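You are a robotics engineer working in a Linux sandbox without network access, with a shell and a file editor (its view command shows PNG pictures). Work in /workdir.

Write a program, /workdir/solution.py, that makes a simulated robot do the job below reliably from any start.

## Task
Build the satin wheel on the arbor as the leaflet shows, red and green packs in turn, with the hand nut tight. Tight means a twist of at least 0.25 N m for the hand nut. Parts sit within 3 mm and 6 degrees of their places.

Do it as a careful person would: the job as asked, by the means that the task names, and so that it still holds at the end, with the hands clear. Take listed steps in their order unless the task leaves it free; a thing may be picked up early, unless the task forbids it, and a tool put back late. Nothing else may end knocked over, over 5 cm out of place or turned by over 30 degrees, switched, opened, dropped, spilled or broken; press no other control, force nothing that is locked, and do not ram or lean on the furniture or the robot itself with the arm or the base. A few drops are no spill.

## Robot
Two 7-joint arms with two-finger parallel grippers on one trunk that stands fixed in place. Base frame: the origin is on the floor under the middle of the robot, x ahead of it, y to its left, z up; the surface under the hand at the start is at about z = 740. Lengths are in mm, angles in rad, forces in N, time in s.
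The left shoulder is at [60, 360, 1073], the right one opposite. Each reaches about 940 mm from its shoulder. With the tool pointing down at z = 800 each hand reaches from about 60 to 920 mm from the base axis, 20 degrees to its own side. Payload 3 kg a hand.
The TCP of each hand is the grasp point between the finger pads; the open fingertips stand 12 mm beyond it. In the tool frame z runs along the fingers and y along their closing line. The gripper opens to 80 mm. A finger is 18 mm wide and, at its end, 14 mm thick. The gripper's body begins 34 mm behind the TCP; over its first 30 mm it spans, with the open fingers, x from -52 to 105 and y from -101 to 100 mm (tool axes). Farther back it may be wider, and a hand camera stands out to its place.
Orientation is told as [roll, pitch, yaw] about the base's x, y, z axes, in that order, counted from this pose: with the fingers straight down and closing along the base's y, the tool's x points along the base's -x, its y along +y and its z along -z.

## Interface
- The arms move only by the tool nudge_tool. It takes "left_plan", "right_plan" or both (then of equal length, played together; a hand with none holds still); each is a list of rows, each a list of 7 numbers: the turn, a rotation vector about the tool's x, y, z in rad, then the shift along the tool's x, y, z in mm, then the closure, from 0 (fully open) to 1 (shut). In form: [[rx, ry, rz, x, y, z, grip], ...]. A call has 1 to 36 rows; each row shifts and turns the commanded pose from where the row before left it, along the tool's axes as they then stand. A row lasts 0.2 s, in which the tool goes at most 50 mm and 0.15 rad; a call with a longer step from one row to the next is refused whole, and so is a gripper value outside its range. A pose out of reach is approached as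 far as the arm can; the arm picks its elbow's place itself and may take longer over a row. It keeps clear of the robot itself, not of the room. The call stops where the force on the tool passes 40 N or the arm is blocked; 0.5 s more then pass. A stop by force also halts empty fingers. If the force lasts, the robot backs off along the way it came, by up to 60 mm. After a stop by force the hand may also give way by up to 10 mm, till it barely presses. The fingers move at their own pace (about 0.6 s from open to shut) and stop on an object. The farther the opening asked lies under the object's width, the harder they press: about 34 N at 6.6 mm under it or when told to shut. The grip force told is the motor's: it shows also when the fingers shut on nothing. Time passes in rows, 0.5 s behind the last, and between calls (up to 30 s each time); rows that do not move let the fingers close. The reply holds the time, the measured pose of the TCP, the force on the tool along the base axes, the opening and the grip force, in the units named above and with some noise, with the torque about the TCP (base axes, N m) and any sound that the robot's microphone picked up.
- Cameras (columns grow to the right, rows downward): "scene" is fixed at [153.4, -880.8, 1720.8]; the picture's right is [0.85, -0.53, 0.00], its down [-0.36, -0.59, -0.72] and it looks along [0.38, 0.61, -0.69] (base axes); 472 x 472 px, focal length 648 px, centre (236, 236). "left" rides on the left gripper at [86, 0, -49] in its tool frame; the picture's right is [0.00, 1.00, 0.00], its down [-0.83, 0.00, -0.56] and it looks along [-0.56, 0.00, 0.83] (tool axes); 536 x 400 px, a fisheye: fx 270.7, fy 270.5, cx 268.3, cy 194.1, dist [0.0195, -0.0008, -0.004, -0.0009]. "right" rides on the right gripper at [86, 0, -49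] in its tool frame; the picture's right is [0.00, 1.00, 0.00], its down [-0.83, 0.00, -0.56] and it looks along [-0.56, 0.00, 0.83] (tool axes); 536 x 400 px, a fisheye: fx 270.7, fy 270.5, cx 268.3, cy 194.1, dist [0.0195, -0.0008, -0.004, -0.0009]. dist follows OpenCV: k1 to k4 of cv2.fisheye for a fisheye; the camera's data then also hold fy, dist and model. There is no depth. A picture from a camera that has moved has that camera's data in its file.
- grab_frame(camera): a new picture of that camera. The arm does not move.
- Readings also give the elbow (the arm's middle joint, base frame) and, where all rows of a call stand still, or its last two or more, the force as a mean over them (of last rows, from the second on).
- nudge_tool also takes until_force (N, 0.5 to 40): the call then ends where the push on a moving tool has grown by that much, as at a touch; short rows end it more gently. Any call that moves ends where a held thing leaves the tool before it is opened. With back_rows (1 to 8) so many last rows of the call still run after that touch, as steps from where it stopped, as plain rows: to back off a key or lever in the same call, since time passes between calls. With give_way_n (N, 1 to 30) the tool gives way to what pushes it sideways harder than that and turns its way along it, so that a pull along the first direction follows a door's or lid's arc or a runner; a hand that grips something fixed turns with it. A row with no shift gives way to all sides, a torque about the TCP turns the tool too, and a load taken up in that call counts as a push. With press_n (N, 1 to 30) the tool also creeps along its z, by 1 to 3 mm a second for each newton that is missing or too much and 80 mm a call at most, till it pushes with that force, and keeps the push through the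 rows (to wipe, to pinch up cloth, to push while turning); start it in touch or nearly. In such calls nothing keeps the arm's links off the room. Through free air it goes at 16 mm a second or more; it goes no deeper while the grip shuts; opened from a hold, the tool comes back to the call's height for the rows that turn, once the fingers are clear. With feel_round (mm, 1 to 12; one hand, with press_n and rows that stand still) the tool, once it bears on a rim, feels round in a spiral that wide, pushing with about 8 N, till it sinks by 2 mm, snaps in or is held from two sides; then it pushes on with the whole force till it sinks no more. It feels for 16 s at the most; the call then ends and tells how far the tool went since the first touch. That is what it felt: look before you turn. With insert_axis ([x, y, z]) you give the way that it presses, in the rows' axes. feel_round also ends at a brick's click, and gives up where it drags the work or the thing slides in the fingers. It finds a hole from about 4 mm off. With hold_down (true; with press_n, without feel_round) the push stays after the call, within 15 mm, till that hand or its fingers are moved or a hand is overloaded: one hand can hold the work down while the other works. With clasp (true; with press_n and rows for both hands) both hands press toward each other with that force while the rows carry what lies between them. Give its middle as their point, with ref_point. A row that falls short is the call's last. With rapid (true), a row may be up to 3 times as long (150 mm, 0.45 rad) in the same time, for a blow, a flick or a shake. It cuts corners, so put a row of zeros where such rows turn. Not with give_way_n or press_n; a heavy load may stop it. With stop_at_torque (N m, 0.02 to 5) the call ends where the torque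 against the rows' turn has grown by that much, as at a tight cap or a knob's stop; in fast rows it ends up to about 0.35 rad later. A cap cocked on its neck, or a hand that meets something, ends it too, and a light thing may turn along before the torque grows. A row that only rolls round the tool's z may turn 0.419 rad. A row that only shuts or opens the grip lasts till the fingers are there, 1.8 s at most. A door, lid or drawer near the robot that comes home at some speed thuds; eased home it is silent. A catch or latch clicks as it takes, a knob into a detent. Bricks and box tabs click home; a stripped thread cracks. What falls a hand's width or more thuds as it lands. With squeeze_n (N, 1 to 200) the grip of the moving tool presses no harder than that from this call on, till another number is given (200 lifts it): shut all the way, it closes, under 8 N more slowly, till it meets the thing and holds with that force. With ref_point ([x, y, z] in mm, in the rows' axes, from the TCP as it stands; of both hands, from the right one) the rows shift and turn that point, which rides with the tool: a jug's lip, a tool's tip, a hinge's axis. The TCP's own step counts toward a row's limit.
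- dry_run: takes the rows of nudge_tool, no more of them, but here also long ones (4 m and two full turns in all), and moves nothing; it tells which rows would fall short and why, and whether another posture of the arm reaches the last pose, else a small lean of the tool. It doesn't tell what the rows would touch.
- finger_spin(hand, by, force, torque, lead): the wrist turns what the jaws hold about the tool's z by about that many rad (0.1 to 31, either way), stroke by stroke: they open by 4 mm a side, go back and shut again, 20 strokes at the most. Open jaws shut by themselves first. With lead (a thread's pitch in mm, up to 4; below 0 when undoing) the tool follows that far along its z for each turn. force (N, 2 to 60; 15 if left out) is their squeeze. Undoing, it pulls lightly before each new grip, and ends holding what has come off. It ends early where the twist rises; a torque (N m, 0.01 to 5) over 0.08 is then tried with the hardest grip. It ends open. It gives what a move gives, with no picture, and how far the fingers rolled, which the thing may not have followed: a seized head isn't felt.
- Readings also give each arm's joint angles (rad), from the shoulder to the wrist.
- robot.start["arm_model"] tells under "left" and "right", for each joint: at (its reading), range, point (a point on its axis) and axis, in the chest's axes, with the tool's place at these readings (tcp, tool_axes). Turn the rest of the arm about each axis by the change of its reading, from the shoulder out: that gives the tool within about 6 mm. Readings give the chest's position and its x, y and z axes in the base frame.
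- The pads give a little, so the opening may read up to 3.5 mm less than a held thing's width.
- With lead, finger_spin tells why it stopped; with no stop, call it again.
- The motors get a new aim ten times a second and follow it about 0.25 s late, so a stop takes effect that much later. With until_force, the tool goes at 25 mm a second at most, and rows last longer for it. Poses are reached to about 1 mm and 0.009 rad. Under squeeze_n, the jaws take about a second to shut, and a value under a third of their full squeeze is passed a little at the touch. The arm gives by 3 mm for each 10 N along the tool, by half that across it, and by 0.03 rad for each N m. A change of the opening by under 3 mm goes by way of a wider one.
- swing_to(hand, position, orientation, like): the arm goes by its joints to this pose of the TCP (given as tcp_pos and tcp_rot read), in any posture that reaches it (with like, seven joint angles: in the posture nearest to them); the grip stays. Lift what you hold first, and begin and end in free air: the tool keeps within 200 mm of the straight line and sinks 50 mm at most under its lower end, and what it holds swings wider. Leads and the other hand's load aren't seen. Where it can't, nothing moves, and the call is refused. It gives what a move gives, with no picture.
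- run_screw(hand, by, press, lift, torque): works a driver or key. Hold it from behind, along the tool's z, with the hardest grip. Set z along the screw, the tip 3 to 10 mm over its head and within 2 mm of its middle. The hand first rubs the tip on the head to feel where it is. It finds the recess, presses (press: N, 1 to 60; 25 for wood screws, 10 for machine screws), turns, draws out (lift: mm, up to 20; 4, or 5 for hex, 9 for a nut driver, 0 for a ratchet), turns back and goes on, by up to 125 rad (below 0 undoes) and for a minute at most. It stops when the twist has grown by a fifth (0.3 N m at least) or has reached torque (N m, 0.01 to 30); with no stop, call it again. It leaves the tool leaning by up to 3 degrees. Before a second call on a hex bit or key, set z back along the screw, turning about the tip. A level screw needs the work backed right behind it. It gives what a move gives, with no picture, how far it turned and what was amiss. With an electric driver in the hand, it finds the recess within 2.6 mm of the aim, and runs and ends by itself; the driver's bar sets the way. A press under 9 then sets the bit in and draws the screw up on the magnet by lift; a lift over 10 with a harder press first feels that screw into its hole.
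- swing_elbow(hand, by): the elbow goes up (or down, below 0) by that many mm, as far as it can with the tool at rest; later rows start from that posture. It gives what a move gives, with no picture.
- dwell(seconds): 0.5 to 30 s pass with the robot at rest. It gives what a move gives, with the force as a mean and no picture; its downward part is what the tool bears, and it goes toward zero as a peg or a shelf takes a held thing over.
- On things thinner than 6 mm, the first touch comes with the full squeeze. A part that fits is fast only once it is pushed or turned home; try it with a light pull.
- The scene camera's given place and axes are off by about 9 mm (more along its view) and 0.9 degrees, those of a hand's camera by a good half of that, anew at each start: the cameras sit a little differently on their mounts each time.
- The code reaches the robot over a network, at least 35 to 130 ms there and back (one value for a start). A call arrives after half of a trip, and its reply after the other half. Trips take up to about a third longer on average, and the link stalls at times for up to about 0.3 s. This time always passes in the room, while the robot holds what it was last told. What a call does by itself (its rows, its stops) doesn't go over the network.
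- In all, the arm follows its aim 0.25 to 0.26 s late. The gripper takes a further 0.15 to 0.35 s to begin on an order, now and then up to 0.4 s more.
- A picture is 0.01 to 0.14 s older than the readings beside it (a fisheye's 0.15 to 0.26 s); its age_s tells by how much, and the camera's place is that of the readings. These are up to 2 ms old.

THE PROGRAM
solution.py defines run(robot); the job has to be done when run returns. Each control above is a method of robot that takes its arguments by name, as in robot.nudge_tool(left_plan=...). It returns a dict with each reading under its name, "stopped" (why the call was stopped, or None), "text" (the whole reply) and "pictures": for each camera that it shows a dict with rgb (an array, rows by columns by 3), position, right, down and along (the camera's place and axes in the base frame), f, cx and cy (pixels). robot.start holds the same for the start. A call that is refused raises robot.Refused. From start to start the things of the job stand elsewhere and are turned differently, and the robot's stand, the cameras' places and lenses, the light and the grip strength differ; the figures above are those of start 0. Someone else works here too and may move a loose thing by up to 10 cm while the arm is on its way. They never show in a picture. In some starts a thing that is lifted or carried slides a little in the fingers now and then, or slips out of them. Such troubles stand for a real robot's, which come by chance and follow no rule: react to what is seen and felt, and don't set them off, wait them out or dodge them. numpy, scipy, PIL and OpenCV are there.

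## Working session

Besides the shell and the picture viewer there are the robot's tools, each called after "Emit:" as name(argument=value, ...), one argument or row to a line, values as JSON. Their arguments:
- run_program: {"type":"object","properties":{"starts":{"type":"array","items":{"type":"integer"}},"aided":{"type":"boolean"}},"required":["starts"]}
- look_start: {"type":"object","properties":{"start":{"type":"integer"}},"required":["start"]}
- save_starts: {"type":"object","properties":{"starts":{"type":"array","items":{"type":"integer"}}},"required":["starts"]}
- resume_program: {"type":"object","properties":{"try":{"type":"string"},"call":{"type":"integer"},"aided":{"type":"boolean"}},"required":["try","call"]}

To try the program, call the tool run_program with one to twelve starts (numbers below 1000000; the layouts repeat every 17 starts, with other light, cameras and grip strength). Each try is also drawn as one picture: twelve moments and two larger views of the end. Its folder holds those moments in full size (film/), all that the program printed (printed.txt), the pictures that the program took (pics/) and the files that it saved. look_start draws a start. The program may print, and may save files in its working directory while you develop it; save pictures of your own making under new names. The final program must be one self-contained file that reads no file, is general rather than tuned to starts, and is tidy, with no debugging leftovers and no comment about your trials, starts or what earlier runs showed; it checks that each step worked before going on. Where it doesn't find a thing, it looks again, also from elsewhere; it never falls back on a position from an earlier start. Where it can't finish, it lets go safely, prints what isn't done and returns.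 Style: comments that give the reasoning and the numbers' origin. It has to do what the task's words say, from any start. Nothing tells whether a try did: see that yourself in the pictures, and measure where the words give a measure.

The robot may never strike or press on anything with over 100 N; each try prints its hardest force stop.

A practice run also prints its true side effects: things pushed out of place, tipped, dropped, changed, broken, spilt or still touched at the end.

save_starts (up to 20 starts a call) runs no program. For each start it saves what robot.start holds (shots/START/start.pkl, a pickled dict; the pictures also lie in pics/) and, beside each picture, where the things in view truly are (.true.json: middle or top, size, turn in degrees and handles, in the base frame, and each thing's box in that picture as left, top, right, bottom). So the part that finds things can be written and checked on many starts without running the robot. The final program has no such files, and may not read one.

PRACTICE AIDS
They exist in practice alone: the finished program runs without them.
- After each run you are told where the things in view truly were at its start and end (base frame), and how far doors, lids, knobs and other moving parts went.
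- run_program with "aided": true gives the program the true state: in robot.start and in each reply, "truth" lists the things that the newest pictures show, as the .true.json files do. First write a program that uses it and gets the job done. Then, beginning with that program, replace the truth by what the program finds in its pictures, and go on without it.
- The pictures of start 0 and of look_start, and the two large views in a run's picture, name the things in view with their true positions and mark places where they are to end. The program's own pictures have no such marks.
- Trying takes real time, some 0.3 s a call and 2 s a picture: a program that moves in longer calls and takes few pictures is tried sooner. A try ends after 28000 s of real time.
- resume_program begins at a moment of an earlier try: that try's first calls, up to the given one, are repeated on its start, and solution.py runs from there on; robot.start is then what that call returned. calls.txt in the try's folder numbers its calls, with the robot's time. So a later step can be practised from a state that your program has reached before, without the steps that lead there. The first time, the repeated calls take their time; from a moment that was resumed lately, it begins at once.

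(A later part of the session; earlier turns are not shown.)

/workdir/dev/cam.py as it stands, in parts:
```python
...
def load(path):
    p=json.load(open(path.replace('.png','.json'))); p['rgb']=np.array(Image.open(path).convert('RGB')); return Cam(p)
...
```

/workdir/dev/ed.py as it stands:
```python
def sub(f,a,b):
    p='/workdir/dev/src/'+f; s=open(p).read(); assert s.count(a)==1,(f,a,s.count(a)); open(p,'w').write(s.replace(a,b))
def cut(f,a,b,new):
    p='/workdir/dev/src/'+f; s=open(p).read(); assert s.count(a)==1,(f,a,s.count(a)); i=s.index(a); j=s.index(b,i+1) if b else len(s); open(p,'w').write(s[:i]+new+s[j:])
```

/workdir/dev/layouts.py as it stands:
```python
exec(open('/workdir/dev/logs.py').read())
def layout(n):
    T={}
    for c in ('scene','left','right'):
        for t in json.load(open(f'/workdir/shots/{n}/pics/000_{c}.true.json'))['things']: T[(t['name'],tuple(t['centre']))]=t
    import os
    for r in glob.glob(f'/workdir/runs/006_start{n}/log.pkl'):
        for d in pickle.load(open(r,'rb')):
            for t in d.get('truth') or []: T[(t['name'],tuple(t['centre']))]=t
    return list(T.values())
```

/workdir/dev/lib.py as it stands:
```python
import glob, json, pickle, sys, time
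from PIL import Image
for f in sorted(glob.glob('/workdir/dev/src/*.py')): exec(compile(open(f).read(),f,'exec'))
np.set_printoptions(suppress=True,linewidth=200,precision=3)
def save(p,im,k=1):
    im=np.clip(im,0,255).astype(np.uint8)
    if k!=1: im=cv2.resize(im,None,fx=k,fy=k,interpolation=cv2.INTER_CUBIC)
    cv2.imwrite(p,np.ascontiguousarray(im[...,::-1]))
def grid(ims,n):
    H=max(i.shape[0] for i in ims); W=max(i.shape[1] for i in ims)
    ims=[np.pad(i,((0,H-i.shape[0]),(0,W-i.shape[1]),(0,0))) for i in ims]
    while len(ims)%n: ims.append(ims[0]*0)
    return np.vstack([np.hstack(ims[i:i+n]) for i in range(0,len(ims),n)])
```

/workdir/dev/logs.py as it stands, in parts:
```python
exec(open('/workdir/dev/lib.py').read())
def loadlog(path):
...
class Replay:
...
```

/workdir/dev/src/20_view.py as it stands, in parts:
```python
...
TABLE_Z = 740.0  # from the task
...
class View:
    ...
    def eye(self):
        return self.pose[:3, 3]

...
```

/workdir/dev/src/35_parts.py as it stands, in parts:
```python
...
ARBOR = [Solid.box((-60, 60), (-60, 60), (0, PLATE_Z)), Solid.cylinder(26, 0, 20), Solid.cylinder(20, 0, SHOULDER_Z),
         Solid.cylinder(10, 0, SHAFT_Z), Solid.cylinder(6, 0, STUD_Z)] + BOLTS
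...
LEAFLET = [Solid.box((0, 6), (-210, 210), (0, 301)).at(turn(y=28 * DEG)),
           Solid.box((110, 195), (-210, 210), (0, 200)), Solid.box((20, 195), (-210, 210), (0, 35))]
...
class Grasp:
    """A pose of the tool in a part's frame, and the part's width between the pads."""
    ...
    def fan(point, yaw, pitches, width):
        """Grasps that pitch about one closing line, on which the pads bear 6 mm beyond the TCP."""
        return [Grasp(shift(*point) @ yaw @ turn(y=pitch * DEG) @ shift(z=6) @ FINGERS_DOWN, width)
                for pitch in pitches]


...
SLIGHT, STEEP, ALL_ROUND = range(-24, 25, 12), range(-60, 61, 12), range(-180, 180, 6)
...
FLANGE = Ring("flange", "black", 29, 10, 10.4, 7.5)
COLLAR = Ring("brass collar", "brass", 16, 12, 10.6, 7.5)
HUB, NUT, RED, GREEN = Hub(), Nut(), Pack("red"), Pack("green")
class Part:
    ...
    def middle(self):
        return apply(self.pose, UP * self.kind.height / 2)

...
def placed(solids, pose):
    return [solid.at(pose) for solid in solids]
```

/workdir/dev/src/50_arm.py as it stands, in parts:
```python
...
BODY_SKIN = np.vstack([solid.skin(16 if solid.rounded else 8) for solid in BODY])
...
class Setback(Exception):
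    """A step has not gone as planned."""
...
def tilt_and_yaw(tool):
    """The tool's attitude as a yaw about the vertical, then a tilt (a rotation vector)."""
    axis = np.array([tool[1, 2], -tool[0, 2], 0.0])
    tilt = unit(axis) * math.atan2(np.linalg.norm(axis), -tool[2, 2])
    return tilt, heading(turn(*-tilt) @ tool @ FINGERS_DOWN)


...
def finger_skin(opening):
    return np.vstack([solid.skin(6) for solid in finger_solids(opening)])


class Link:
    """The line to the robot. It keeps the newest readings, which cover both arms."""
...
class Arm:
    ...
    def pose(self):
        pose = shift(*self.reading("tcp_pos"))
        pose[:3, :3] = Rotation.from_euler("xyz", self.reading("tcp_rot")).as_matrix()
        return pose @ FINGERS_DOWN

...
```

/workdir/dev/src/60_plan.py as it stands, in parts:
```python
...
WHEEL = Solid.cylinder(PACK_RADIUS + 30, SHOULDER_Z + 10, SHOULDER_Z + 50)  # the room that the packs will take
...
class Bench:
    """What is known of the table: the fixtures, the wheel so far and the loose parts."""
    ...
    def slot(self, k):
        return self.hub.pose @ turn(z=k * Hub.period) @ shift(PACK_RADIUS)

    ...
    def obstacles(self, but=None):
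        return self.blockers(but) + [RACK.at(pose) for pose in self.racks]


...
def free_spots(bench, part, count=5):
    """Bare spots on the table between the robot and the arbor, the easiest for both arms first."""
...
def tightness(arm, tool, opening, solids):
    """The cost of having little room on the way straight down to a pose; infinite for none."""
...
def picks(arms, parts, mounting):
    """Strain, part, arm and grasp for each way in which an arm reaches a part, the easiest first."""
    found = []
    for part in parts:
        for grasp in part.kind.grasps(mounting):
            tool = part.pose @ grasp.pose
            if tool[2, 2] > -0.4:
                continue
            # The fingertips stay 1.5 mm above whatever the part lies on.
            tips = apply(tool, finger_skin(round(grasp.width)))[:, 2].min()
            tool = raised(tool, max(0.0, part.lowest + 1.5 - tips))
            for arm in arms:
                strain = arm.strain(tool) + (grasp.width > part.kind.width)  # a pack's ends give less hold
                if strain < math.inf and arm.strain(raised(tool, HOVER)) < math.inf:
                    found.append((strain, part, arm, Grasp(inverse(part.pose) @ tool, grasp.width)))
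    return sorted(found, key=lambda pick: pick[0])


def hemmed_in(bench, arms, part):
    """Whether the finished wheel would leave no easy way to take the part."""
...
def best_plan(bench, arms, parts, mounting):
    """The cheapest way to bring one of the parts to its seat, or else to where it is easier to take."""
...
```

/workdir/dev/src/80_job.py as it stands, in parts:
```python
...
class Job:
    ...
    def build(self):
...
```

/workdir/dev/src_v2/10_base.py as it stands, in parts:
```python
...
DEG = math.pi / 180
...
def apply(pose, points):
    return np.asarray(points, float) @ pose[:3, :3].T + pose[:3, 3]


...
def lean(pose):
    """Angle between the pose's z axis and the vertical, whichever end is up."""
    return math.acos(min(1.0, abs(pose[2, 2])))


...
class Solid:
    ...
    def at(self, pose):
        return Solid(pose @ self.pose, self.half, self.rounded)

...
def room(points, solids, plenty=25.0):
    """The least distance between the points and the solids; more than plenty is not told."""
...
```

Emit:
run_program(
  starts=[1,12,15,13],
  aided=true,
)

```text
start 1: the program ran to its end; ended at 1130 s after 592 calls; force stops 0; side effects: none; picture: runs/012_start1/film.png
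truly, at the start (base frame, mm): wheel flange middle [737.0, -119.0, 745.0], turned 109.0 degrees; wheel flange middle [611.0, 100.0, 745.0], turned 11.0 degrees; slotted hub middle [806.0, 157.0, 760.0], turned 69.0 degrees; red fleece pack middle [759.0, 416.0, 768.0], turned -43.0 degrees; red fleece pack middle [611.0, 190.0, 760.0], turned -116.0 degrees; red fleece pack middle [892.0, 330.0, 760.0], turned -7.0 degrees; red fleece pack middle [673.0, 12.0, 760.0], turned 73.0 degrees; green fleece pack middle [640.0, -180.0, 760.0], turned -172.0 degrees; green fleece pack middle [845.0, -311.0, 760.0], turned 32.0 degrees; green fleece pack middle [654.0, -434.0, 760.0], turned 50.0 degrees; green fleece pack middle [875.0, -190.0, 760.0], turned 40.0 degrees; brass collar middle [725.0, 141.0, 746.0], turned 7.0 degrees; hand nut middle [610.0, -48.0, 753.0], turned 31.0 degrees; pack rack middle [735.0, -280.0, 748.0], turned -90.0 degrees
truly, at the end (base frame, mm): wheel flange middle [770.0, 30.0, 840.0], turned 65.0 degrees; wheel flange middle [770.0, 30.0, 790.0], turned 141.0 degrees; slotted hub middle [770.0, 30.0, 815.0], turned 178.0 degrees; red fleece pack middle [722.0, 31.0, 814.0], turned 178.0 degrees; red fleece pack middle [817.0, 28.0, 814.0], turned -2.0 degrees; red fleece pack middle [768.0, -18.0, 814.0], turned -92.0 degrees; red fleece pack middle [772.0, 77.0, 814.0], turned 88.0 degrees; green fleece pack middle [802.0, -5.0, 814.0], turned -47.0 degrees; green fleece pack middle [736.0, 64.0, 814.0], turned 136.0 degrees; green fleece pack middle [735.0, -3.0, 814.0], turned -137.0 degrees; green fleece pack middle [805.0, 62.0, 814.0], turned 43.0 degrees; brass collar middle [770.0, 30.0, 851.0], turned -20.0 degrees;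 hand nut middle [770.0, 30.0, 870.0], turned -134.0 degrees; pack rack middle [719.0, 330.0, 748.0], turned -88.0 degrees
Setback: the flange is not held as it should be.
Setback: the green pack has slid too far to be put on.
The wheel is built and the hand nut is tight.
cpu 51 calls 592

start 12: the program ran to its end; ended at 580 s after 366 calls; force stops 0; side effects: none; picture: runs/012_start12/film.png
truly, at the start (base frame, mm): wheel flange middle [792.0, -55.0, 745.0], turned 131.0 degrees; wheel flange middle [508.0, -189.0, 745.0], turned -163.0 degrees; slotted hub middle [427.0, 62.0, 760.0], turned -109.0 degrees; red fleece pack middle [483.0, 259.0, 748.0], turned -82.0 degrees; red fleece pack middle [842.0, 311.0, 760.0], turned 15.0 degrees; red fleece pack middle [554.0, 509.0, 760.0], turned 110.0 degrees; red fleece pack middle [703.0, 347.0, 760.0], turned 129.0 degrees; green fleece pack middle [481.0, -100.0, 760.0], turned 81.0 degrees; green fleece pack middle [720.0, -103.0, 760.0], turned -93.0 degrees; green fleece pack middle [532.0, -360.0, 760.0], turned -69.0 degrees; green fleece pack middle [592.0, -217.0, 767.0], turned -179.0 degrees; brass collar middle [778.0, -284.0, 746.0], turned 137.0 degrees; hand nut middle [634.0, -75.0, 753.0], turned 173.0 degrees; pack rack middle [553.0, 275.0, 748.0], turned -74.0 degrees; pack rack middle [641.0, -288.0, 748.0], turned -87.0 degrees
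truly, at the end (base frame, mm): wheel flange middle [792.0, -55.0, 745.0], turned 131.0 degrees; wheel flange middle [670.0, 30.0, 790.0], turned -153.0 degrees; slotted hub middle [670.0, 30.0, 815.0], turned -91.0 degrees; red fleece pack middle [483.0, 259.0, 748.0], turned -82.0 degrees; red fleece pack middle [718.0, 28.0, 814.0], turned -1.0 degrees; red fleece pack middle [669.0, -18.0, 814.0], turned -91.0 degrees; red fleece pack middle [672.0, 77.0, 814.0], turned 89.0 degrees; green fleece pack middle [481.0, -100.0, 760.0], turned 81.0 degrees; green fleece pack middle [720.0, -103.0, 760.0], turned -93.0 degrees; green fleece pack middle [532.0, -360.0, 760.0], turned -69.0 degrees; green fleece pack middle [592.0, -217.0, 767.0], turned -179.0 degrees; brass collar middle [778.0, -284.0, 746.0], turned 137.0 degrees; hand nut middle [451.0, 30.0, 753.0], turned -180.0 degrees; leaflet middle [954.0, -7.0, 873.0], turned -93.0 degrees; pack rack middle [553.0, 275.0, 748.0], turned -74.0 degrees; pack rack middle [641.0, -288.0, 748.0], turned -87.0 degrees
Setback: there is no way to take the red pack.
Setback: there is no way to take the red pack.
Setback: there is no way to take the red pack.
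harness quit ('there is no way to take the red pack',)
cpu 55 calls 366

start 15: the program ran to its end; ended at 913 s after 481 calls; force stops 0; side effects: none; picture: runs/012_start15/film.png
truly, at the start (base frame, mm): wheel flange middle [619.0, 163.0, 745.0], turned 93.0 degrees; wheel flange middle [760.0, -17.0, 745.0], turned -77.0 degrees; slotted hub middle [746.0, 305.0, 760.0], turned -47.0 degrees; red fleece pack middle [753.0, 154.0, 760.0], turned 133.0 degrees; red fleece pack middle [853.0, 357.0, 760.0], turned -56.0 degrees; red fleece pack middle [521.0, 176.0, 760.0], turned -130.0 degrees; red fleece pack middle [529.0, 271.0, 760.0], turned -24.0 degrees; green fleece pack middle [552.0, -186.0, 748.0], turned 100.0 degrees; green fleece pack middle [462.0, -277.0, 760.0], turned -9.0 degrees; green fleece pack middle [716.0, -244.0, 760.0], turned -133.0 degrees; green fleece pack middle [904.0, -299.0, 760.0], turned 120.0 degrees; brass collar middle [469.0, 48.0, 746.0], turned 177.0 degrees; hand nut middle [637.0, -128.0, 753.0], turned 10.0 degrees; pack rack middle [635.0, 340.0, 748.0], turned -90.0 degrees; pack rack middle [623.0, -273.0, 748.0], turned -94.0 degrees
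truly, at the end (base frame, mm): wheel flange middle [670.0, 30.0, 840.0], turned 90.0 degrees; wheel flange middle [670.0, 30.0, 790.0], turned -168.0 degrees; slotted hub middle [670.0, 30.0, 815.0], turned -136.0 degrees; red fleece pack middle [670.0, 78.0, 814.0], turned 90.0 degrees; red fleece pack middle [622.0, 31.0, 814.0], turned 179.0 degrees; red fleece pack middle [718.0, 29.0, 814.0], turned -1.0 degrees; red fleece pack middle [669.0, -18.0, 814.0], turned -91.0 degrees; green fleece pack middle [704.0, 63.0, 814.0], turned 44.0 degrees; green fleece pack middle [637.0, 65.0, 814.0], turned 134.0 degrees; green fleece pack middle [703.0, -4.0, 814.0], turned -46.0 degrees; green fleece pack middle [635.0, -3.0, 814.0], turned -136.0 degrees; brass collar middle [670.0, 30.0, 851.0], turned 178.0 degrees; hand nut middle [670.0, 30.0, 870.0], turned 177.0 degrees; pack rack middle [635.0, 340.0, 748.0], turned -90.0 degrees; pack rack middle [623.0, -273.0, 748.0], turned -94.0 degrees
Setback: there is no way to take the green pack.
The wheel is built and the hand nut is tight.
cpu 34 calls 481

start 13: the program ran to its end; ended at 769 s after 470 calls; force stops 0; side effects: none; picture: runs/012_start13/film.png
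truly, at the start (base frame, mm): wheel flange middle [500.0, 268.0, 745.0], turned 120.0 degrees; wheel flange middle [558.0, -121.0, 745.0], turned 37.0 degrees; slotted hub middle [562.0, 5.0, 760.0], turned 124.0 degrees; red fleece pack middle [639.0, 193.0, 760.0], turned -127.0 degrees; red fleece pack middle [497.0, 454.0, 760.0], turned -94.0 degrees; red fleece pack middle [581.0, 264.0, 760.0], turned -100.0 degrees; red fleece pack middle [776.0, 392.0, 760.0], turned -49.0 degrees; green fleece pack middle [826.0, -4.0, 760.0], turned 14.0 degrees; green fleece pack middle [819.0, -204.0, 760.0], turned -3.0 degrees; green fleece pack middle [733.0, -57.0, 760.0], turned -18.0 degrees; green fleece pack middle [919.0, -267.0, 760.0], turned 122.0 degrees; brass collar middle [822.0, 181.0, 746.0], turned -117.0 degrees; hand nut middle [738.0, 212.0, 753.0], turned 50.0 degrees; pack rack middle [685.0, 390.0, 748.0], turned -90.0 degrees
truly, at the end (base frame, mm): wheel flange middle [720.0, 80.0, 790.0], turned 117.0 degrees; wheel flange middle [558.0, -121.0, 745.0], turned 37.0 degrees; slotted hub middle [720.0, 80.0, 815.0], turned 136.0 degrees; red fleece pack middle [719.0, 128.0, 814.0], turned 91.0 degrees; red fleece pack middle [672.0, 79.0, 814.0], turned -179.0 degrees; red fleece pack middle [768.0, 81.0, 814.0], turned 1.0 degrees; red fleece pack middle [721.0, 33.0, 814.0], turned -89.0 degrees; green fleece pack middle [826.0, -4.0, 760.0], turned 14.0 degrees; green fleece pack middle [687.0, 46.0, 814.0], turned -134.0 degrees; green fleece pack middle [686.0, 114.0, 814.0], turned 136.0 degrees; green fleece pack middle [894.0, -283.0, 748.0], turned 122.0 degrees; brass collar middle [822.0, 181.0, 746.0], turned -117.0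 degrees; hand nut middle [738.0, 212.0, 753.0], turned 50.0 degrees; leaflet middle [1006.0, 33.0, 873.0], turned -89.0 degrees; pack rack middle [685.0, -230.0, 748.0], turned -90.0 degrees; pack rack middle [685.0, 390.0, 748.0], turned -90.0 degrees
Setback: the green pack is not held as it should be.
Setback: the green pack is not held as it should be.
Setback: there is no way to take the green pack.
Setback: there is no way to take the green pack.
Setback: there is no way to take the green pack.
harness quit ('there is no way to take the green pack',)
cpu 70 calls 470
```

```bash
cd /workdir; for s in 1 13; do echo == $s; grep -n -E "PLAN|TURN|SETBACK" runs/012_start$s/debug.txt | cut -c1-150; done
```

```text
== 1
129:PLAN flange [610. 100. 745.] left mount [770.  30. 785.] slot None w 58 74 tilt 0 0
137:SETBACK the flange is not held as it should be ['travel', 'route', 'go', 'play', 'check_grip']
275:PLAN flange [606.  93. 745.] left mount [770.  30. 785.] slot None w 58 74 tilt 0 0
294:PLAN hub [806. 157. 760.] left mount [770.  30. 795.] slot None w 58 74 tilt 0 0
313:PLAN brass collar [725. 141. 746.] left restage [450.   0. 740.] slot None w 32 48 tilt 0 0
329:PLAN red pack [672.  11. 759.] left restage [ 450. -120.  740.] slot None w 60.0 76.0 tilt 0 0
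347:PLAN red pack [611. 191. 759.] left mount [722.  30. 795.] slot 4 w 16.0 32.0 tilt 0 0
368:PLAN red pack [ 450. -122.  759.] left mount [770. -18. 795.] slot 6 w 16.0 32.0 tilt 12 12
389:PLAN red pack [759. 417. 767.] left mount [818.  30. 795.] slot 0 w 16.0 32.0 tilt 14 12
411:PLAN red pack [891. 330. 759.] left restage [ 450. -120.  740.] slot None w 16.0 32.0 tilt 24 24
443:TURN 90.0
453:PLAN red pack [ 450. -121.  759.] left mount [723.  33. 795.] slot 2 w 16.0 32.0 tilt 0 0
485:PLAN green pack [ 653. -434.  759.] right mount [738.  65. 795.] slot 1 w 16.0 32.0 tilt 0 0
514:PLAN green pack [ 641. -179.  759.] left mount [734.  -2. 795.] slot 3 w 16.0 32.0 tilt 0 0
537:TURN 90.0
546:PLAN green pack [ 844. -312.  760.] right restage [ 450. -120.  740.] slot None w 16.0 32.0 tilt 0 0
564:PLAN green pack [ 450. -120.  759.] right mount [740.  67. 795.] slot 7 w 16.0 32.0 tilt 12 12
586:PLAN green pack [ 874. -191.  760.] right restage [ 450. -120.  740.] slot None w 16.0 32.0 tilt 24 24
617:PLAN green pack [ 451. -120.  760.] left mount [807.  60. 795.] slot 5 w 16.0 32.0 tilt 12 12
631:SETBACK the green pack has slid too far to be put on ['run', 'run', 'build', 'advance', 'mount']
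736:PLAN green pack [ 450. -120.  759.] left mount [807.  60. 795.] slot 5 w 16.0 32.0 tilt 12 12
757:TURN 6.5
766:TURN 3.5
775:TURN 3.1
784:TURN 3.0
793:PLAN flange [ 737. -119.  745.] right mount [770.  30. 835.] slot None w 58 74 tilt 12 12
815:PLAN brass collar [450.   0. 746.] left mount [770.  30. 845.] slot None w 32 48 tilt 0 0
834:PLAN hand nut [610. -48. 753.] left mount [770.  30. 857.] slot None w 42 58 tilt 0 0
== 13
114:PLAN flange [500. 267. 745.] left mount [720.  80. 785.] slot None w 58 74 tilt 0 0
135:PLAN hub [562.   5. 760.] left mount [720.  80. 795.] slot None w 58 74 tilt 0 0
153:PLAN red pack [775. 393. 759.] left mount [721.  32. 795.] slot 6 w 16.0 32.0 tilt 0 0
174:PLAN red pack [582. 264. 759.] left mount [768.  81. 795.] slot 0 w 16.0 32.0 tilt 0 0
194:PLAN red pack [497. 454. 759.] left mount [673.  79. 795.] slot 4 w 16.0 32.0 tilt 0 0
217:TURN -90.0
226:PLAN red pack [639. 194. 759.] left restage [450.   0. 740.] slot None w 60.0 76.0 tilt 0 0
243:PLAN red pack [450.   0. 760.] left mount [768.  84. 795.] slot 2 w 16.0 32.0 tilt 0 0
264:PLAN green pack [ 817. -204.  759.] right mount [684. 111. 795.] slot 5 w 16.0 32.0 tilt 0 0
286:TURN 90.0
296:PLAN green pack [733. -57. 759.] right mount [685. 113. 795.] slot 3 w 16.0 32.0 tilt 12 12
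318:PLAN green pack [ 919. -267.  759.] right restage [450.  90. 740.] slot None w 60.0 76.0 tilt 36 36
325:SETBACK the green pack is not held as it should be ['_tk', 'take', 'go', 'play', 'check_grip']
327:SETBACK the green pack is not held as it should be ['travel', 'route', 'go', 'play', 'check_grip']
407:SETBACK there is no way to take the green pack ['<module>', 'run', 'run', 'build', 'advance']
481:SETBACK there is no way to take the green pack ['<module>', 'run', 'run', 'build', 'advance']
557:SETBACK there is no way to take the green pack ['<module>', 'run', 'run', 'build', 'advance']
633:SETBACK there is no way to take the green pack ['<module>', 'run', 'run', 'build', 'advance']
```

```bash
cd /workdir && f(){ sed -n "$2p" runs/012_start$1/debug.txt | sed 's/"[a-z]* joints allow[^"]*"//' | cut -c1-210; echo; }; f 1 129,137; f 1 443,452; f 1 617,631; f 1 757,792; f 13 318,329
```

```text
PLAN flange [610. 100. 745.] left mount [770.  30. 785.] slot None w 58 74 tilt 0 0
82 nudge l 134.7 30 [609.8, 99.7, 814.1] [-0.002, 0.007, -0.492] F [0.5, -0.4, 1.0] w 74.0  []
83 look left
   fit look_at flange 0.95 moved [ 0.3 -0.3 -0.   0.   0.  -1.2] [610.5  99.8 745. ] yaw 0.7 lean 0.0 ERR [-0.5 -0.2 -0. ] dyaw 0.0 tilt 0
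84 nudge l 138.0 13 [610.8, 99.0, 753.9] [0.0, 0.0, -0.508] F [-0.9, -0.8, -0.4] w 74.0 {'until_force': 10} []
85 nudge l 139.7 1 [610.8, 98.9, 754.3] [0.005, -0.004, -0.508] F [0.5, 0.1, -0.9] w 57.5  []
86 nudge l 141.0 3 [610.7, 100.2, 783.0] [-0.003, 0.002, -0.517] F [1.0, 0.3, -1.8] w 57.5  []
88 nudge l 142.9 22 [608.2, 100.4, 922.5] [0.0, 0.0, -0.52] F [1.2, -0.1, 0.5] w 0.2  [, 'stopped in row 7 (left hand): the held thing left the tool; the commanded pose is now the measured one']
SETBACK the flange is not held as it should be ['travel', 'route', 'go', 'play', 'check_grip']

TURN 90.0
273 nudge l 429.3 23 [460.7, 519.0, 1050.0] [0.0, 0.0, -0.003] F [-0.4, -0.5, 0.0] w 22.6  []
275 nudge r 434.8 21 [713.8, 30.7, 889.7] [0.0, 0.002, -0.005] F [-0.9, 0.4, 0.3] w 22.8  []
276 nudge r 437.8 12 [716.7, 29.0, 831.5] [0.0, 0.003, -0.005] F [0.7, 0.2, 0.3] w 22.8 {'until_force': 8} []
277 nudge r 439.6 1 [716.6, 29.1, 831.6] [0.0, 0.002, -0.005] F [0.5, -0.3, 0.0] w 16.4  []
278 nudge r 443.7 16 [769.9, -24.5, 831.5] [0.0, 0.003, 1.569] F [-0.9, 0.2, 0.4] w 16.4 {'until_force': 15} []
279 nudge r 444.9 1 [769.9, -24.5, 831.5] [0.0, 0.002, 1.567] F [0.1, 0.5, 0.6] w 22.6  []
280 nudge r 446.5 5 [769.2, -26.3, 915.2] [0.0, 0.002, 1.567] F [-0.1, -0.8, -0.2] w 22.6  []
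281 look right
   fit read_wheel hub 0.92 moved [ 0.4 -0.4  0.   0.  -0.  -0.4] [770.3  30.  815. ] yaw 86.5 lean 0.0 ERR [ 0.3 -0.   0. ] dyaw -0.5 tilt 0

PLAN green pack [ 451. -120.  760.] left mount [807.  60. 795.] slot 5 w 16.0 32.0 tilt 12 12
408 nudge r 660.6 26 [458.4, -518.0, 1050.6] [0.004, -0.005, -0.005] F [0.2, 0.1, 0.2] w 23.2  []
410 nudge l 668.5 34 [446.8, -115.1, 835.6] [0.0, -0.211, 2.618] F [-0.5, 0.8, -0.2] w 32.4  []
411 look left
   fit look_at green pack 0.99 moved [ 0.5  0.   0.  -0.  -0.  -0.3] [ 450.3 -119.4  759.5] yaw 149.7 lean 0.0 ERR [ 0.3 -0.4 -0.5] dyaw -0.3 tilt 0
412 nudge l 671.6 12 [444.8, -117.8, 775.4] [-0.002, -0.213, 2.609] F [0.1, -0.2, -0.9] w 32.4 {'until_force': 10} []
413 nudge l 672.8 1 [444.7, -117.9, 775.7] [0.0, -0.211, 2.609] F [-0.3, 0.0, 0.1] w 15.5  []
414 nudge l 674.2 4 [445.6, -116.2, 805.5] [-0.002, -0.213, 2.609] F [0.8, -0.6, -0.7] w 15.5  []
416 nudge l 682.1 36 [797.5, 59.2, 946.0] [0.028, -0.206, 0.537] F [0.3, -0.1, 0.9] w 15.5  []
417 nudge l 683.9 6 [808.9, 65.2, 903.4] [-0.009, -0.213, 0.677] F [0.4, -0.2, -0.2] w 15.5  []
418 nudge l 685.3 4 [810.7, 62.7, 902.4] [0.0, -0.213, 0.675] F [1.2, -0.2, 0.3] w 15.5  []
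419 look left
   fit check_load green pack 0.95 moved [ 0.3 -0.   0.3 -0.  -0.3  0. ] [806.5  59.3 886.8] yaw 38.7 lean 0.3 ERR [-0.5  0.3 -0.2] dyaw -0.3 tilt 1
   fit read_wheel hub 0.94 moved [ 0.5 -0.  -0.   0.  -0.   0.8] [769.4  29.9 815. ] yaw 173.4 lean 0.0 ERR [-0.6 -0.1 -0. ] dyaw 0.4 tilt 0
SETBACK the green pack has slid too far to be put on ['run', 'run', 'build', 'advance', 'mount']

TURN 6.5
500 nudge l 826.4 19 [737.0, 73.4, 891.1] [-0.005, -0.003, -0.895] F [0.4, 0.5, 0.2] w 23.3  []
501 nudge l 829.6 13 [735.0, 73.8, 831.9] [0.004, 0.004, -0.902] F [0.0, -0.3, 0.8] w 23.3 {'until_force': 8} []
502 nudge l 830.8 1 [735.9, 74.2, 831.7] [0.004, 0.005, -0.904] F [0.2, 0.5, -0.5] w 17.3  []
503 nudge l 831.8 2 [730.7, 68.8, 831.2] [0.004, -0.003, -0.782] F [1.0, 1.0, 0.9] w 17.3 {'until_force': 15} []
504 nudge l 832.9 1 [730.7, 68.8, 831.2] [0.004, -0.003, -0.782] F [0.5, 0.4, 0.8] w 22.4  []
505 nudge l 834.5 5 [729.8, 69.7, 914.0] [0.004, -0.003, -0.782] F [-0.6, 0.0, 0.2] w 22.4  []
506 look left
   fit read_wheel hub 0.9 moved [ 0.3  0.2  0.  -0.   0.   0.8] [769.7  30.  815. ] yaw 176.6 lean 0.0 ERR [-0.3  0.   0. ] dyaw 0.6 tilt 0
TURN 3.5
508 nudge l 837.1 8 [733.6, 70.6, 890.5] [-0.005, 0.0, -0.841] F [-0.2, 0.6, -0.4] w 22.4  []
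509 nudge l 840.0 12 [734.0, 70.0, 832.0] [0.0, 0.0, -0.846] F [-0.3, 1.1, -0.6] w 22.4 {'until_force': 8} []
510 nudge l 841.2 1 [734.1, 70.3, 831.7] [0.0, 0.0, -0.845] F [-0.1, 0.3, 0.0] w 17.6  []
511 nudge l 842.0 1 [731.0, 68.3, 832.0] [0.0, 0.0, -0.789] F [1.1, 0.0, 0.4] w 17.6 {'until_force': 15} []
512 nudge l 843.0 1 [731.0, 68.3, 831.9] [0.0, 0.0, -0.787] F [0.1, -0.2, -0.3] w 22.7  []
513 nudge l 844.6 5 [730.9, 69.0, 914.1] [0.0, 0.0, -0.787] F [0.6, -0.5, 0.0] w 22.7  []
514 look left
   fit read_wheel hub 0.9 moved [ 0.   0.2  0.  -0.   0.   0.8] [769.7  29.8 815. ] yaw 177.0 lean 0.0 ERR [-0.3 -0.2  0. ] dyaw -0.0 tilt 0
TURN 3.1
516 nudge l 847.0 8 [733.3, 70.6, 891.1] [0.0, -0.002, -0.838] F [0.1, -0.4, 0.6] w 22.7  []
517 nudge l 850.2 13 [733.2, 70.1, 831.3] [0.0, -0.002, -0.838] F [0.5, -1.2, -0.2] w 22.7 {'until_force': 8} []
518 nudge l 851.7 1 [733.2, 70.0, 831.3] [0.0, -0.002, -0.838] F [-0.3, 0.4, 0.5] w 17.5  []
519 nudge l 852.5 1 [730.9, 68.5, 831.2] [0.0, 0.004, -0.782] F [0.1, 0.3, -0.4] w 17.5 {'until_force': 15} []
520 nudge l 853.7 1 [730.9, 68.4, 831.2] [0.0, 0.004, -0.782] F [0.0, 0.6, 0.6] w 22.6  []
521 nudge l 855.2 5 [729.6, 68.2, 916.7] [0.0, 0.004, -0.782] F [0.7, 0.7, -0.4] w 22.6  []
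522 look left
   fit read_wheel hub 0.89 moved [ 0.1  0.  -0.  -0.   0.  -0.1] [769.5  29.8 815. ] yaw 177.1 lean 0.0 ERR [-0.5 -0.2 -0. ] dyaw 0.1 tilt 0
TURN 3.0
524 nudge l 857.7 8 [732.9, 71.0, 891.1] [-0.002, -0.002, -0.836] F [-0.5, -0.6, 0.1] w 22.6  []
525 nudge l 860.9 13 [734.1, 70.2, 830.3] [-0.002, -0.002, -0.836] F [0.2, 0.3, 0.4] w 22.6 {'until_force': 8} []
526 nudge l 862.4 1 [734.0, 70.1, 830.4] [0.0, 0.007, -0.836] F [-0.1, -0.2, 0.5] w 17.7  []
527 nudge l 863.2 1 [730.1, 68.1, 831.3] [-0.002, -0.004, -0.782] F [-0.1, 0.3, -0.1] w 17.7 {'until_force': 15} []
528 nudge l 864.2 1 [730.1, 68.0, 831.3] [-0.002, -0.002, -0.782] F [0.0, -0.2, 0.1] w 22.7  []
529 nudge l 865.8 5 [732.8, 70.0, 915.1] [-0.002, -0.002, -0.782] F [-0.8, -0.9, 0.9] w 22.7  []
530 look left
   fit read_wheel hub 0.92 moved [ 0.  -0.2 -0.   0.   0.   0.2] [769.5  30.  815. ] yaw 177.9 lean 0.0 ERR [-0.5  0.  -0. ] dyaw -0.1 tilt 0

PLAN green pack [ 919. -267.  759.] right restage [450.  90. 740.] slot None w 60.0 76.0 tilt 36 36
252 nudge r 414.8 21 [913.5, -271.1, 834.8] [0.005, -0.628, 0.55] F [-0.4, 0.0, 0.3] w 75.6  []
253 look right
   fit look_at green pack 0.97 moved [-0.2  0.4 -0.  -0.   0.  -0.3] [ 918.6 -267.9  759.5] yaw 121.6 lean 0.0 ERR [-0.4 -0.9 -0.5] dyaw -0.4 tilt 0
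254 nudge r 418.1 12 [916.4, -268.3, 775.2] [-0.006, -0.626, 0.555] F [0.3, -0.4, -0.2] w 75.6 {'until_force': 10} []
255 nudge r 419.8 1 [916.4, -268.3, 775.4] [-0.006, -0.626, 0.555] F [-0.3, -0.4, -0.2] w 59.8  []
256 nudge r 421.5 4 [915.6, -269.8, 805.7] [0.005, -0.63, 0.55] F [0.5, -0.7, 0.6] w 50.1  []
SETBACK the green pack is not held as it should be ['_tk', 'take', 'go', 'play', 'check_grip']
258 nudge r 422.4 9 [915.7, -270.1, 806.6] [0.005, -0.63, 0.55] F [0.0, 0.1, 0.2] w 0.3  [, 'stopped in row 1 (right hand): the held thing left the tool; the commanded pose is now the measured one']
SETBACK the green pack is not held as it should be ['travel', 'route', 'go', 'play', 'check_grip']
259 nudge r 423.2 1 [915.8, -270.1, 806.6] [0.005, -0.63, 0.55] F [0.2, -0.1, -0.7] w 0.3  []
260 nudge r 424.1 2 [915.2, -270.1, 865.6] [0.005, -0.63, 0.548] F [0.3, 0.5, -0.2] w 0.3  []
```

```bash
cd /workdir && cp -r dev/src dev/src_v3 && cat dev/t15.py && cat > dev/replay.py <<'EOF'
# replay RUN with the sources in SRC up to each setback and store the bench
import sys,glob,pickle
run,src=sys.argv[1:3]
exec(open('/workdir/dev/logs.py').read().replace("exec(open('/workdir/dev/lib.py').read())",open('/workdir/dev/lib.py').read().replace('dev/src/',src+'/')))
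def plain(b):
    pp=lambda p:(p.kind.name,p.pose)
    return dict(arbor=b.arbor,leaflet=b.leaflet,racks=b.racks,loose=[pp(p) for p in b.loose],rings=[pp(p) for p in b.rings],packs={k:v.name for k,v in b.packs.items()})
R=Replay('runs/'+run); job=Job(R); out=[]
_i=Setback.__init__
def init(self,*a):
    _i(self,*a); out.append((R.n,a[0],plain(job.bench),[k.name for k in job.todo])); pickle.dump(out,open(f'runs/{run}/benches.pkl','wb'))
Setback.__init__=init
try: job.build()
except (IndexError,AssertionError) as e: print('end',R.n,repr(e))
EOF
cat >> dev/logs.py <<'EOF'
KINDS={k.name:k for k in (FLANGE,HUB,RED,GREEN,COLLAR,NUT)}
def load_bench(run,i):
    n,why,d,todo=pickle.load(open(f'/workdir/runs/{run}/benches.pkl','rb'))[i]; b=Bench(); b.arbor,b.leaflet,b.racks=d['arbor'],d['leaflet'],d['racks']
    b.loose=[Part(KINDS[k],p) for k,p in d['loose']]; b.rings=[Part(KINDS[k],p) for k,p in d['rings']]; b.packs={k:KINDS[v] for k,v in d['packs'].items()}
    b.hub=next((r for r in b.rings if r.kind is HUB),None)
    with open(f'/workdir/runs/{run}/rec.pkl','rb') as f: st=pickle.load(f)[2]
    st['pictures']={h:dict(p,rgb=cv2.imdecode(p['rgb'],1)) for h,p in st['pictures'].items()}
    link=Link(type('R',(),dict(start=st,Refused=Exception))())
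    return b,[Arm(link,'left'),Arm(link,'right')],why,[KINDS[k] for k in todo]
EOF
(python3 dev/replay.py 012_start12 dev/src_v3; python3 dev/replay.py 012_start15 dev/src_v3) & (python3 dev/replay.py 012_start13 dev/src_v3; python3 dev/replay.py 012_start1 dev/src_v3); wait
```

```text
exec(open('/workdir/dev/layouts.py').read())
def true_part(t):
    k=NAMES[t['name']]; c=t['centre']
    if not t['tilt']: return Part(k,shift(c[0],c[1],t['foot_top_z'][0])@turn(z=t['yaw']*DEG))
    R=turn(z=t['yaw']*DEG)@(turn(x=90*DEG) if t['tilt']>80 else turn(y=t['tilt']*DEG))
    return Part(k,shift(*c)@R@shift(z=-19.5))
ARB={0:(670,-20),1:(770,30),2:(720,-20),3:(670,-70),4:(670,130),5:(670,30),6:(670,80),7:(670,80),8:(670,-70),9:(720,-20),10:(670,30),11:(670,-70),12:(670,30),13:(720,80),14:(720,30),15:(670,30),16:(670,30)}
class FR:
    Refused=Exception
def world(n):
    r=FR(); r.start=pickle.load(open(f'shots/{n}/start.pkl','rb')); link=Link(r); arms=[Arm(link,'left'),Arm(link,'right')]
    T=layout(n); b=Bench(); b.arbor=shift(*ARB[n],740)
    L=[t for t in T if t['name']=='leaflet']
    b.leaflet=shift(*L[0]['centre'][:2],740)@turn(z=(L[0]['yaw']+90)*DEG)@shift(-96.5) if L else shift(ARB[n][0]+170,ARB[n][1],740)
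    b.racks=[shift(*t['centre'][:2],740)@turn(z=t['yaw']*DEG) for t in T if 'rack' in t['name']]
    b.loose=[true_part(t) for t in T if t['name'] in NAMES]
    return b,arms
if __name__=='__main__':
  for n in map(int,sys.argv[1:]):
    b,arms=world(n); out=[]; t0=time.time()
    for kind in ORDER:
        for _ in range(12):
            parts=[p for p in b.loose if p.kind is kind]
            if not parts: out.append('none'); break
            H=[p for p in b.loose if kind is RED and hemmed_in(b,arms,p)]
            if H: out.append('H')
            P=(H and (H[0].kind is kind and best_plan(b,arms,H[:1],True) or best_plan(b,arms,H[:1],False))) or best_plan(b,arms,parts,True) or best_plan(b,arms,parts,False)
            if P is None: out.append('FAIL '+kind.name+str(parts[0].middle.round())); b.loose.remove(parts[0]); break
            d=f"{P.part.kind.name[:2]}{P.arm.name[0].upper()}{lean(P.part.pose@P.grasp.pose)/DEG:.0f}"
            if not P.mounting:
                out.append(f"[{d}>{lean(tool_for(P.part.kind,P.place.pose,P.grasp.pose,False))/DEG:.0f} t{Part(P.part.kind,P.place.pose).right_way_up().tip/DEG:.0f} w{P.grasp.width:.0f}]"); b.loose.remove(P.part); b.loose.append(Part(P.part.kind,P.place.pose).right_way_up()); continue
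            if P.place.wheel_turn:
                a,arc=best_turn(b,arms,P.place.wheel_turn)
                if a is None: out.append('NOTURN'); break
                an=heading(arc[-1]@inverse(arc[0])); out.append(f'T{P.place.wheel_turn/DEG:.0f}/{an/DEG:.0f}'); b.hub.pose=b.hub.pose@turn(z=an); continue
            out.append(d); b.loose.remove(P.part)
            if isinstance(kind,Ring):
                b.rings.append(Part(kind,b.next_seat))
                if kind is HUB: b.hub=b.rings[-1]
            else: b.packs[P.place.slot]=kind
            break
    print(n,f'{time.time()-t0:.0f}s',' '.join(out),flush=True)Traceback (most recent call last):
  File "/workdir/dev/replay.py", line 8, in <module>
    R=Replay('runs/'+run); job=Job(R); out=[]
             ~~~~~~~^~~~
TypeError: can only concatenate str (not "function") to str
Traceback (most recent call last):
  File "/workdir/dev/replay.py", line 8, in <module>
    R=Replay('runs/'+run); job=Job(R); out=[]
             ~~~~~~~^~~~
TypeError: can only concatenate str (not "function") to str
Traceback (most recent call last):
  File "/workdir/dev/replay.py", line 8, in <module>
    R=Replay('runs/'+run); job=Job(R); out=[]
             ~~~~~~~^~~~
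TypeError: can only concatenate str (not "function") to str
Traceback (most recent call last):
  File "/workdir/dev/replay.py", line 8, in <module>
    R=Replay('runs/'+run); job=Job(R); out=[]
             ~~~~~~~^~~~
TypeError: can only concatenate str (not "function") to str
```

```bash
cd /workdir && sed -i "s/^run,src=/RUN,src=/; s#'runs/'+run#'runs/'+RUN#; s#runs/{run}/benches#runs/{RUN}/benches#" dev/replay.py
(python3 dev/replay.py 012_start12 dev/src_v3; python3 dev/replay.py 012_start15 dev/src_v3) & (python3 dev/replay.py 012_start13 dev/src_v3; python3 dev/replay.py 012_start1 dev/src_v3); wait
cat > /tmp/t.py <<'EOF'
exec(open('dev/logs.py').read())
for r,i in (('012_start12',0),('012_start12',1),('012_start15',0),('012_start13',2)):
    b,arms,why,todo=load_bench(r,i); print(r,why)
    for p in b.loose:
        if p.kind is todo[0]:
            print(p.middle.round(1),'lowest',round(p.lowest,1),'tip',round(p.tip/DEG,1),p.pose[:3,:3].round(2).tolist())
            P=picks(arms,[p],False); print(len(P),'picks', len(free_spots(b,p)),'spots')
            for st,_,a,g in P[:6]: print('  ',round(st,2),a.name,g.width,round(lean(p.pose@g.pose)/DEG),[round(tightness(a,p.pose@g.pose,g.width+pl,b.obstacles()),2) for pl in (10,16)])
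EOF
python3 /tmp/t.py
```

```text
Setback: there is no way to take the red pack.
Setback: there is no way to take the red pack.
Setback: there is no way to take the red pack.
Setback: there is no way to take the red pack.
end 367 IndexError('list index out of range')
Setback: the green pack is not held as it should be.
Setback: the green pack is not held as it should be.
Setback: there is no way to take the green pack.
Setback: there is no way to take the green pack.
Setback: there is no way to take the green pack.
Setback: there is no way to take the green pack.
end 471 IndexError('list index out of range')
Setback: there is no way to take the green pack.
Setback: the flange is not held as it should be.
Setback: the green pack has slid too far to be put on.
012_start12 there is no way to take the red pack
[482.8 259.4 746.9] lowest 738.2 tip 89.5 [[0.14, 0.01, 0.99], [-0.99, 0.02, 0.14], [-0.02, -1.0, 0.01]]
90 picks 5 spots
   1.12 left 60.0 1 [inf, inf]
   1.13 left 60.0 1 [inf, inf]
   1.21 right 60.0 1 [inf, inf]
   1.22 right 60.0 1 [inf, inf]
   1.24 right 60.0 1 [inf, inf]
   1.24 right 60.0 1 [inf, inf]
012_start12 there is no way to take the red pack
[482.9 259.5 746.6] lowest 738.2 tip 89.5 [[0.14, 0.01, 0.99], [-0.99, 0.02, 0.14], [-0.02, -1.0, 0.01]]
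90 picks 5 spots
   1.1 left 60.0 1 [inf, inf]
   1.11 left 60.0 1 [inf, inf]
   1.19 right 60.0 1 [inf, inf]
   1.22 right 60.0 1 [inf, inf]
   1.22 right 60.0 1 [inf, inf]
   1.24 right 60.0 1 [inf, inf]
012_start15 there is no way to take the green pack
[ 551.9 -186.6  747.6] lowest 739.5 tip 89.9 [[-0.18, 0.0, 0.98], [0.98, -0.02, 0.18], [0.02, 1.0, 0.0]]
94 picks 5 spots
   1.06 right 60.0 1 [inf, inf]
   1.06 right 60.0 1 [inf, inf]
   1.15 left 60.0 1 [inf, inf]
   1.15 left 60.0 1 [inf, inf]
   1.27 left 60.0 1 [inf, inf]
   1.28 left 60.0 1 [inf, inf]
012_start13 there is no way to take the green pack
[825.5  -3.  759.5] lowest 740.0 tip 0.0 [[0.97, -0.24, -0.0], [0.24, 0.97, -0.0], [0.0, -0.0, 1.0]]
17 picks 5 spots
   1.54 right 16.0 24 [inf, inf]
   1.82 right 16.0 24 [inf, inf]
   1.92 right 16.0 36 [inf, inf]
   2.15 right 16.0 36 [inf, inf]
   2.19 left 16.0 36 [inf, inf]
   2.33 left 16.0 36 [inf, inf]
[ 894.5 -283.4  746.3] lowest 738.3 tip 90.0 [[-0.53, -0.01, -0.85], [0.85, 0.02, -0.53], [0.02, -1.0, 0.0]]
8 picks 5 spots
   2.24 right 60.0 18 [inf, inf]
   2.39 right 60.0 24 [inf, inf]
   2.56 right 60.0 30 [inf, inf]
   2.63 right 60.0 24 [inf, inf]
   2.8 right 60.0 36 [inf, inf]
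   2.8 right 60.0 30 [inf, inf]
```

```bash
cd /workdir && cat > /tmp/e.py <<'EOF'
exec(open('/workdir/dev/ed.py').read())
sub('60_plan.py','''part.lowest + 1.5 - tips''','''max(part.lowest, TABLE_Z) + 1.5 - tips''')
EOF
python3 /tmp/e.py; cat > /tmp/t.py <<'EOF'
exec(open('dev/logs.py').read())
b,arms,why,todo=load_bench('012_start13',2)
p=[p for p in b.loose if abs(p.middle[1]+3)<5][0]
packs=b.packs; b.packs={}
print(b.leaflet[:3,3],hemmed_in(b,arms,p))
wheel=[WHEEL.at(b.arbor)]
for st,_,a,g in picks(arms,[p],False):
    t=p.pose@g.pose
    print('  ',round(st,2),a.name,g.width,round(lean(t)/DEG),(tilt_and_yaw(t)[1]/DEG).__round__(),[round(tightness(a,t,g.width+10,s),2) for s in (b.obstacles(),b.obstacles()+wheel,wheel,placed(LEAFLET,b.leaflet),placed(ARBOR,b.arbor))])
P=best_plan(b,arms,[p],False); print(P and (P.arm.name,P.grasp.width,P.place.pose[:3,3]))
EOF
python3 /tmp/t.py; grep STOCK runs/012_start13/debug.txt | head -1 | cut -c1-500
```

```text
[912.  32. 740.] True
   1.54 right 16.0 24 14 [inf, inf, inf, np.float64(0.0), np.float64(0.01)]
   1.82 right 16.0 24 -166 [inf, inf, inf, np.float64(0.0), np.float64(0.01)]
   1.92 right 16.0 36 14 [inf, inf, inf, np.float64(0.0), inf]
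   2.15 right 16.0 36 -166 [inf, inf, inf, np.float64(0.0), inf]
   2.19 left 16.0 36 -166 [inf, inf, inf, np.float64(0.0), inf]
   2.33 left 16.0 36 14 [inf, inf, inf, np.float64(0.0), inf]
   2.48 right 16.0 48 14 [inf, inf, inf, inf, inf]
   2.62 right 16.0 48 -166 [inf, inf, inf, np.float64(0.0), inf]
   2.99 left 60.0 30 -76 [inf, inf, inf, np.float64(0.0), inf]
   3.21 left 60.0 36 -76 [inf, inf, inf, np.float64(0.0), inf]
   3.26 left 60.0 36 -76 [inf, inf, inf, inf, inf]
   3.45 left 60.0 42 -76 [inf, inf, inf, inf, inf]
   3.51 left 60.0 42 -76 [inf, inf, inf, inf, inf]
   3.71 left 60.0 48 -76 [inf, inf, inf, inf, inf]
   3.77 left 60.0 48 -76 [inf, inf, inf, inf, inf]
   4.11 left 60.0 48 104 [inf, inf, inf, np.float64(0.0), inf]
   4.16 left 60.0 48 104 [inf, inf, inf, np.float64(0.0), inf]
None
STOCK [('red', 639, 194, 759, 0), ('gre', 825, -3, 760, 0), ('hub', 562, 5, 760, 0), ('han', 737, 213, 753, 0), ('fla', 500, 267, 745, 0), ('fla', 558, -122, 745, 0), ('bra', 822, 181, 746, 0), ('gre', 919, -267, 759, 0), ('red', 775, 393, 759, 0), ('gre', 817, -204, 759, 0), ('gre', 733, -57, 759, 0), ('red', 497, 454, 759, 0), ('red', 582, 264, 759, 0)] racks 2
```

```bash
cd /workdir && diff <(grep -n "Grasp.fan((" dev/src_v2/35_parts.py) <(grep -n "Grasp.fan((" dev/src/35_parts.py) | cut -c1-160; cat > /tmp/t.py <<'EOF'
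exec(open('dev/logs.py').read())
b,arms,why,todo=load_bench('012_start13',2)
b.packs={k:RED for k in range(8) if k!=5}; b.loose=[]
S=b.obstacles(); a=arms[0]
for x in (7,10,12,14):
    for z in (30,26,22,18):
        print(x,z,[round(room(apply(b.slot(5)@g.pose,finger_skin(23)),S,10),1) for g in Grasp.fan((x,0,z),np.eye(4),SLIGHT,16)],[round(room(apply(b.slot(5)@g.pose,BODY_SKIN),S,20),1) for g in Grasp.fan((x,0,z),np.eye(4),SLIGHT,16)])
EOF
python3 /tmp/t.py | sed 's/np.float64//g'
```

```text
1,5c1,5
< 61:                for grasp in Grasp.fan((0, 0, self.grip_z), yaw, SLIGHT if mounting else STEEP, self.width)]
< 92:                for grasp in Grasp.fan((0, 0, self.grip_z), yaw, [0] if mounting else STEEP, self.width)]
< 146:            return Grasp.fan((6, 0, 28), np.eye(4), SLIGHT, self.width)
< 147:        return ([grasp for yaw in yaws(2) for grasp in Grasp.fan((6, 0, 28), yaw, STEEP, self.width)]
< 149:                   for grasp in Grasp.fan((0, 0, z), yaw, range(-178, 180, 6), self.length)])
---
> 77:                for grasp in Grasp.fan((0, 0, self.grip_z), yaw, SLIGHT if mounting else STEEP, self.width)]
> 115:                for grasp in Grasp.fan((0, 0, self.grip_z), yaw, [0] if mounting else ALL_ROUND, (42, 48)[k % 2])]
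> 180:            return Grasp.fan((7, 0, 30), np.eye(4), SLIGHT, self.width)
> 181:        return ([grasp for yaw in yaws(2) for grasp in Grasp.fan((7, 0, 30), yaw, STEEP, self.width)]
> 183:                   for grasp in Grasp.fan((0, 0, z), yaw, ALL_ROUND, self.length)])
7 30 [(-1.2), (1.6), (4.3), (5.8), (5.4)] [(-4.2), (8.6), (14.1), (17.3), (20.0)]
7 26 [(-2.0), (-0.2), (1.6), (4.1), (5.4)] [(-4.4), (5.2), (13.8), (13.3), (20.0)]
7 22 [(-3.0), (-0.7), (1.6), (3.7), (5.4)] [(-4.4), (3.5), (13.8), (9.4), (20.0)]
7 18 [(-7.0), (-3.6), (-1.0), (0.8), (3.7)] [(-4.4), (1.0), (12.0), (5.5), (16.8)]
10 30 [(0.6), (2.6), (5.5), (7.9), (7.5)] [(-4.2), (10.2), (11.3), (17.2), (20.0)]
10 26 [(-0.4), (1.8), (3.7), (6.1), (7.5)] [(-4.6), (7.6), (10.9), (13.2), (20.0)]
10 22 [(-3.0), (0.4), (3.0), (5.2), (7.5)] [(-4.6), (5.0), (10.9), (9.2), (20.0)]
10 18 [(-6.0), (-3.6), (-0.9), (2.4), (5.7)] [(-5.9), (1.0), (10.9), (5.2), (17.6)]
12 30 [(2.0), (3.8), (6.5), (9.2), (8.9)] [(-4.2), (11.5), (9.4), (17.2), (20.0)]
12 26 [(1.0), (3.1), (5.1), (7.4), (8.9)] [(-4.2), (7.6), (8.9), (13.2), (20.0)]
12 22 [(-3.0), (0.4), (3.0), (6.0), (8.9)] [(-4.2), (3.8), (8.9), (9.2), (20.0)]
12 18 [(-4.6), (-2.2), (0.5), (3.7), (7.1)] [(-5.8), (1.0), (8.9), (5.2), (18.3)]
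14 30 [(3.1), (5.1), (7.7), (10.0), (10.0)] [(-4.2), (11.4), (7.6), (17.2), (20.0)]
14 26 [(1.0), (4.4), (6.6), (8.8), (10.0)] [(-4.2), (7.4), (7.0), (13.2), (20.0)]
14 22 [(-3.0), (0.4), (3.6), (6.9), (10.0)] [(-4.2), (3.4), (7.0), (9.2), (20.0)]
14 18 [(-3.2), (-0.8), (2.0), (5.1), (8.5)] [(-4.2), (-0.3), (7.0), (5.2), (19.2)]
```

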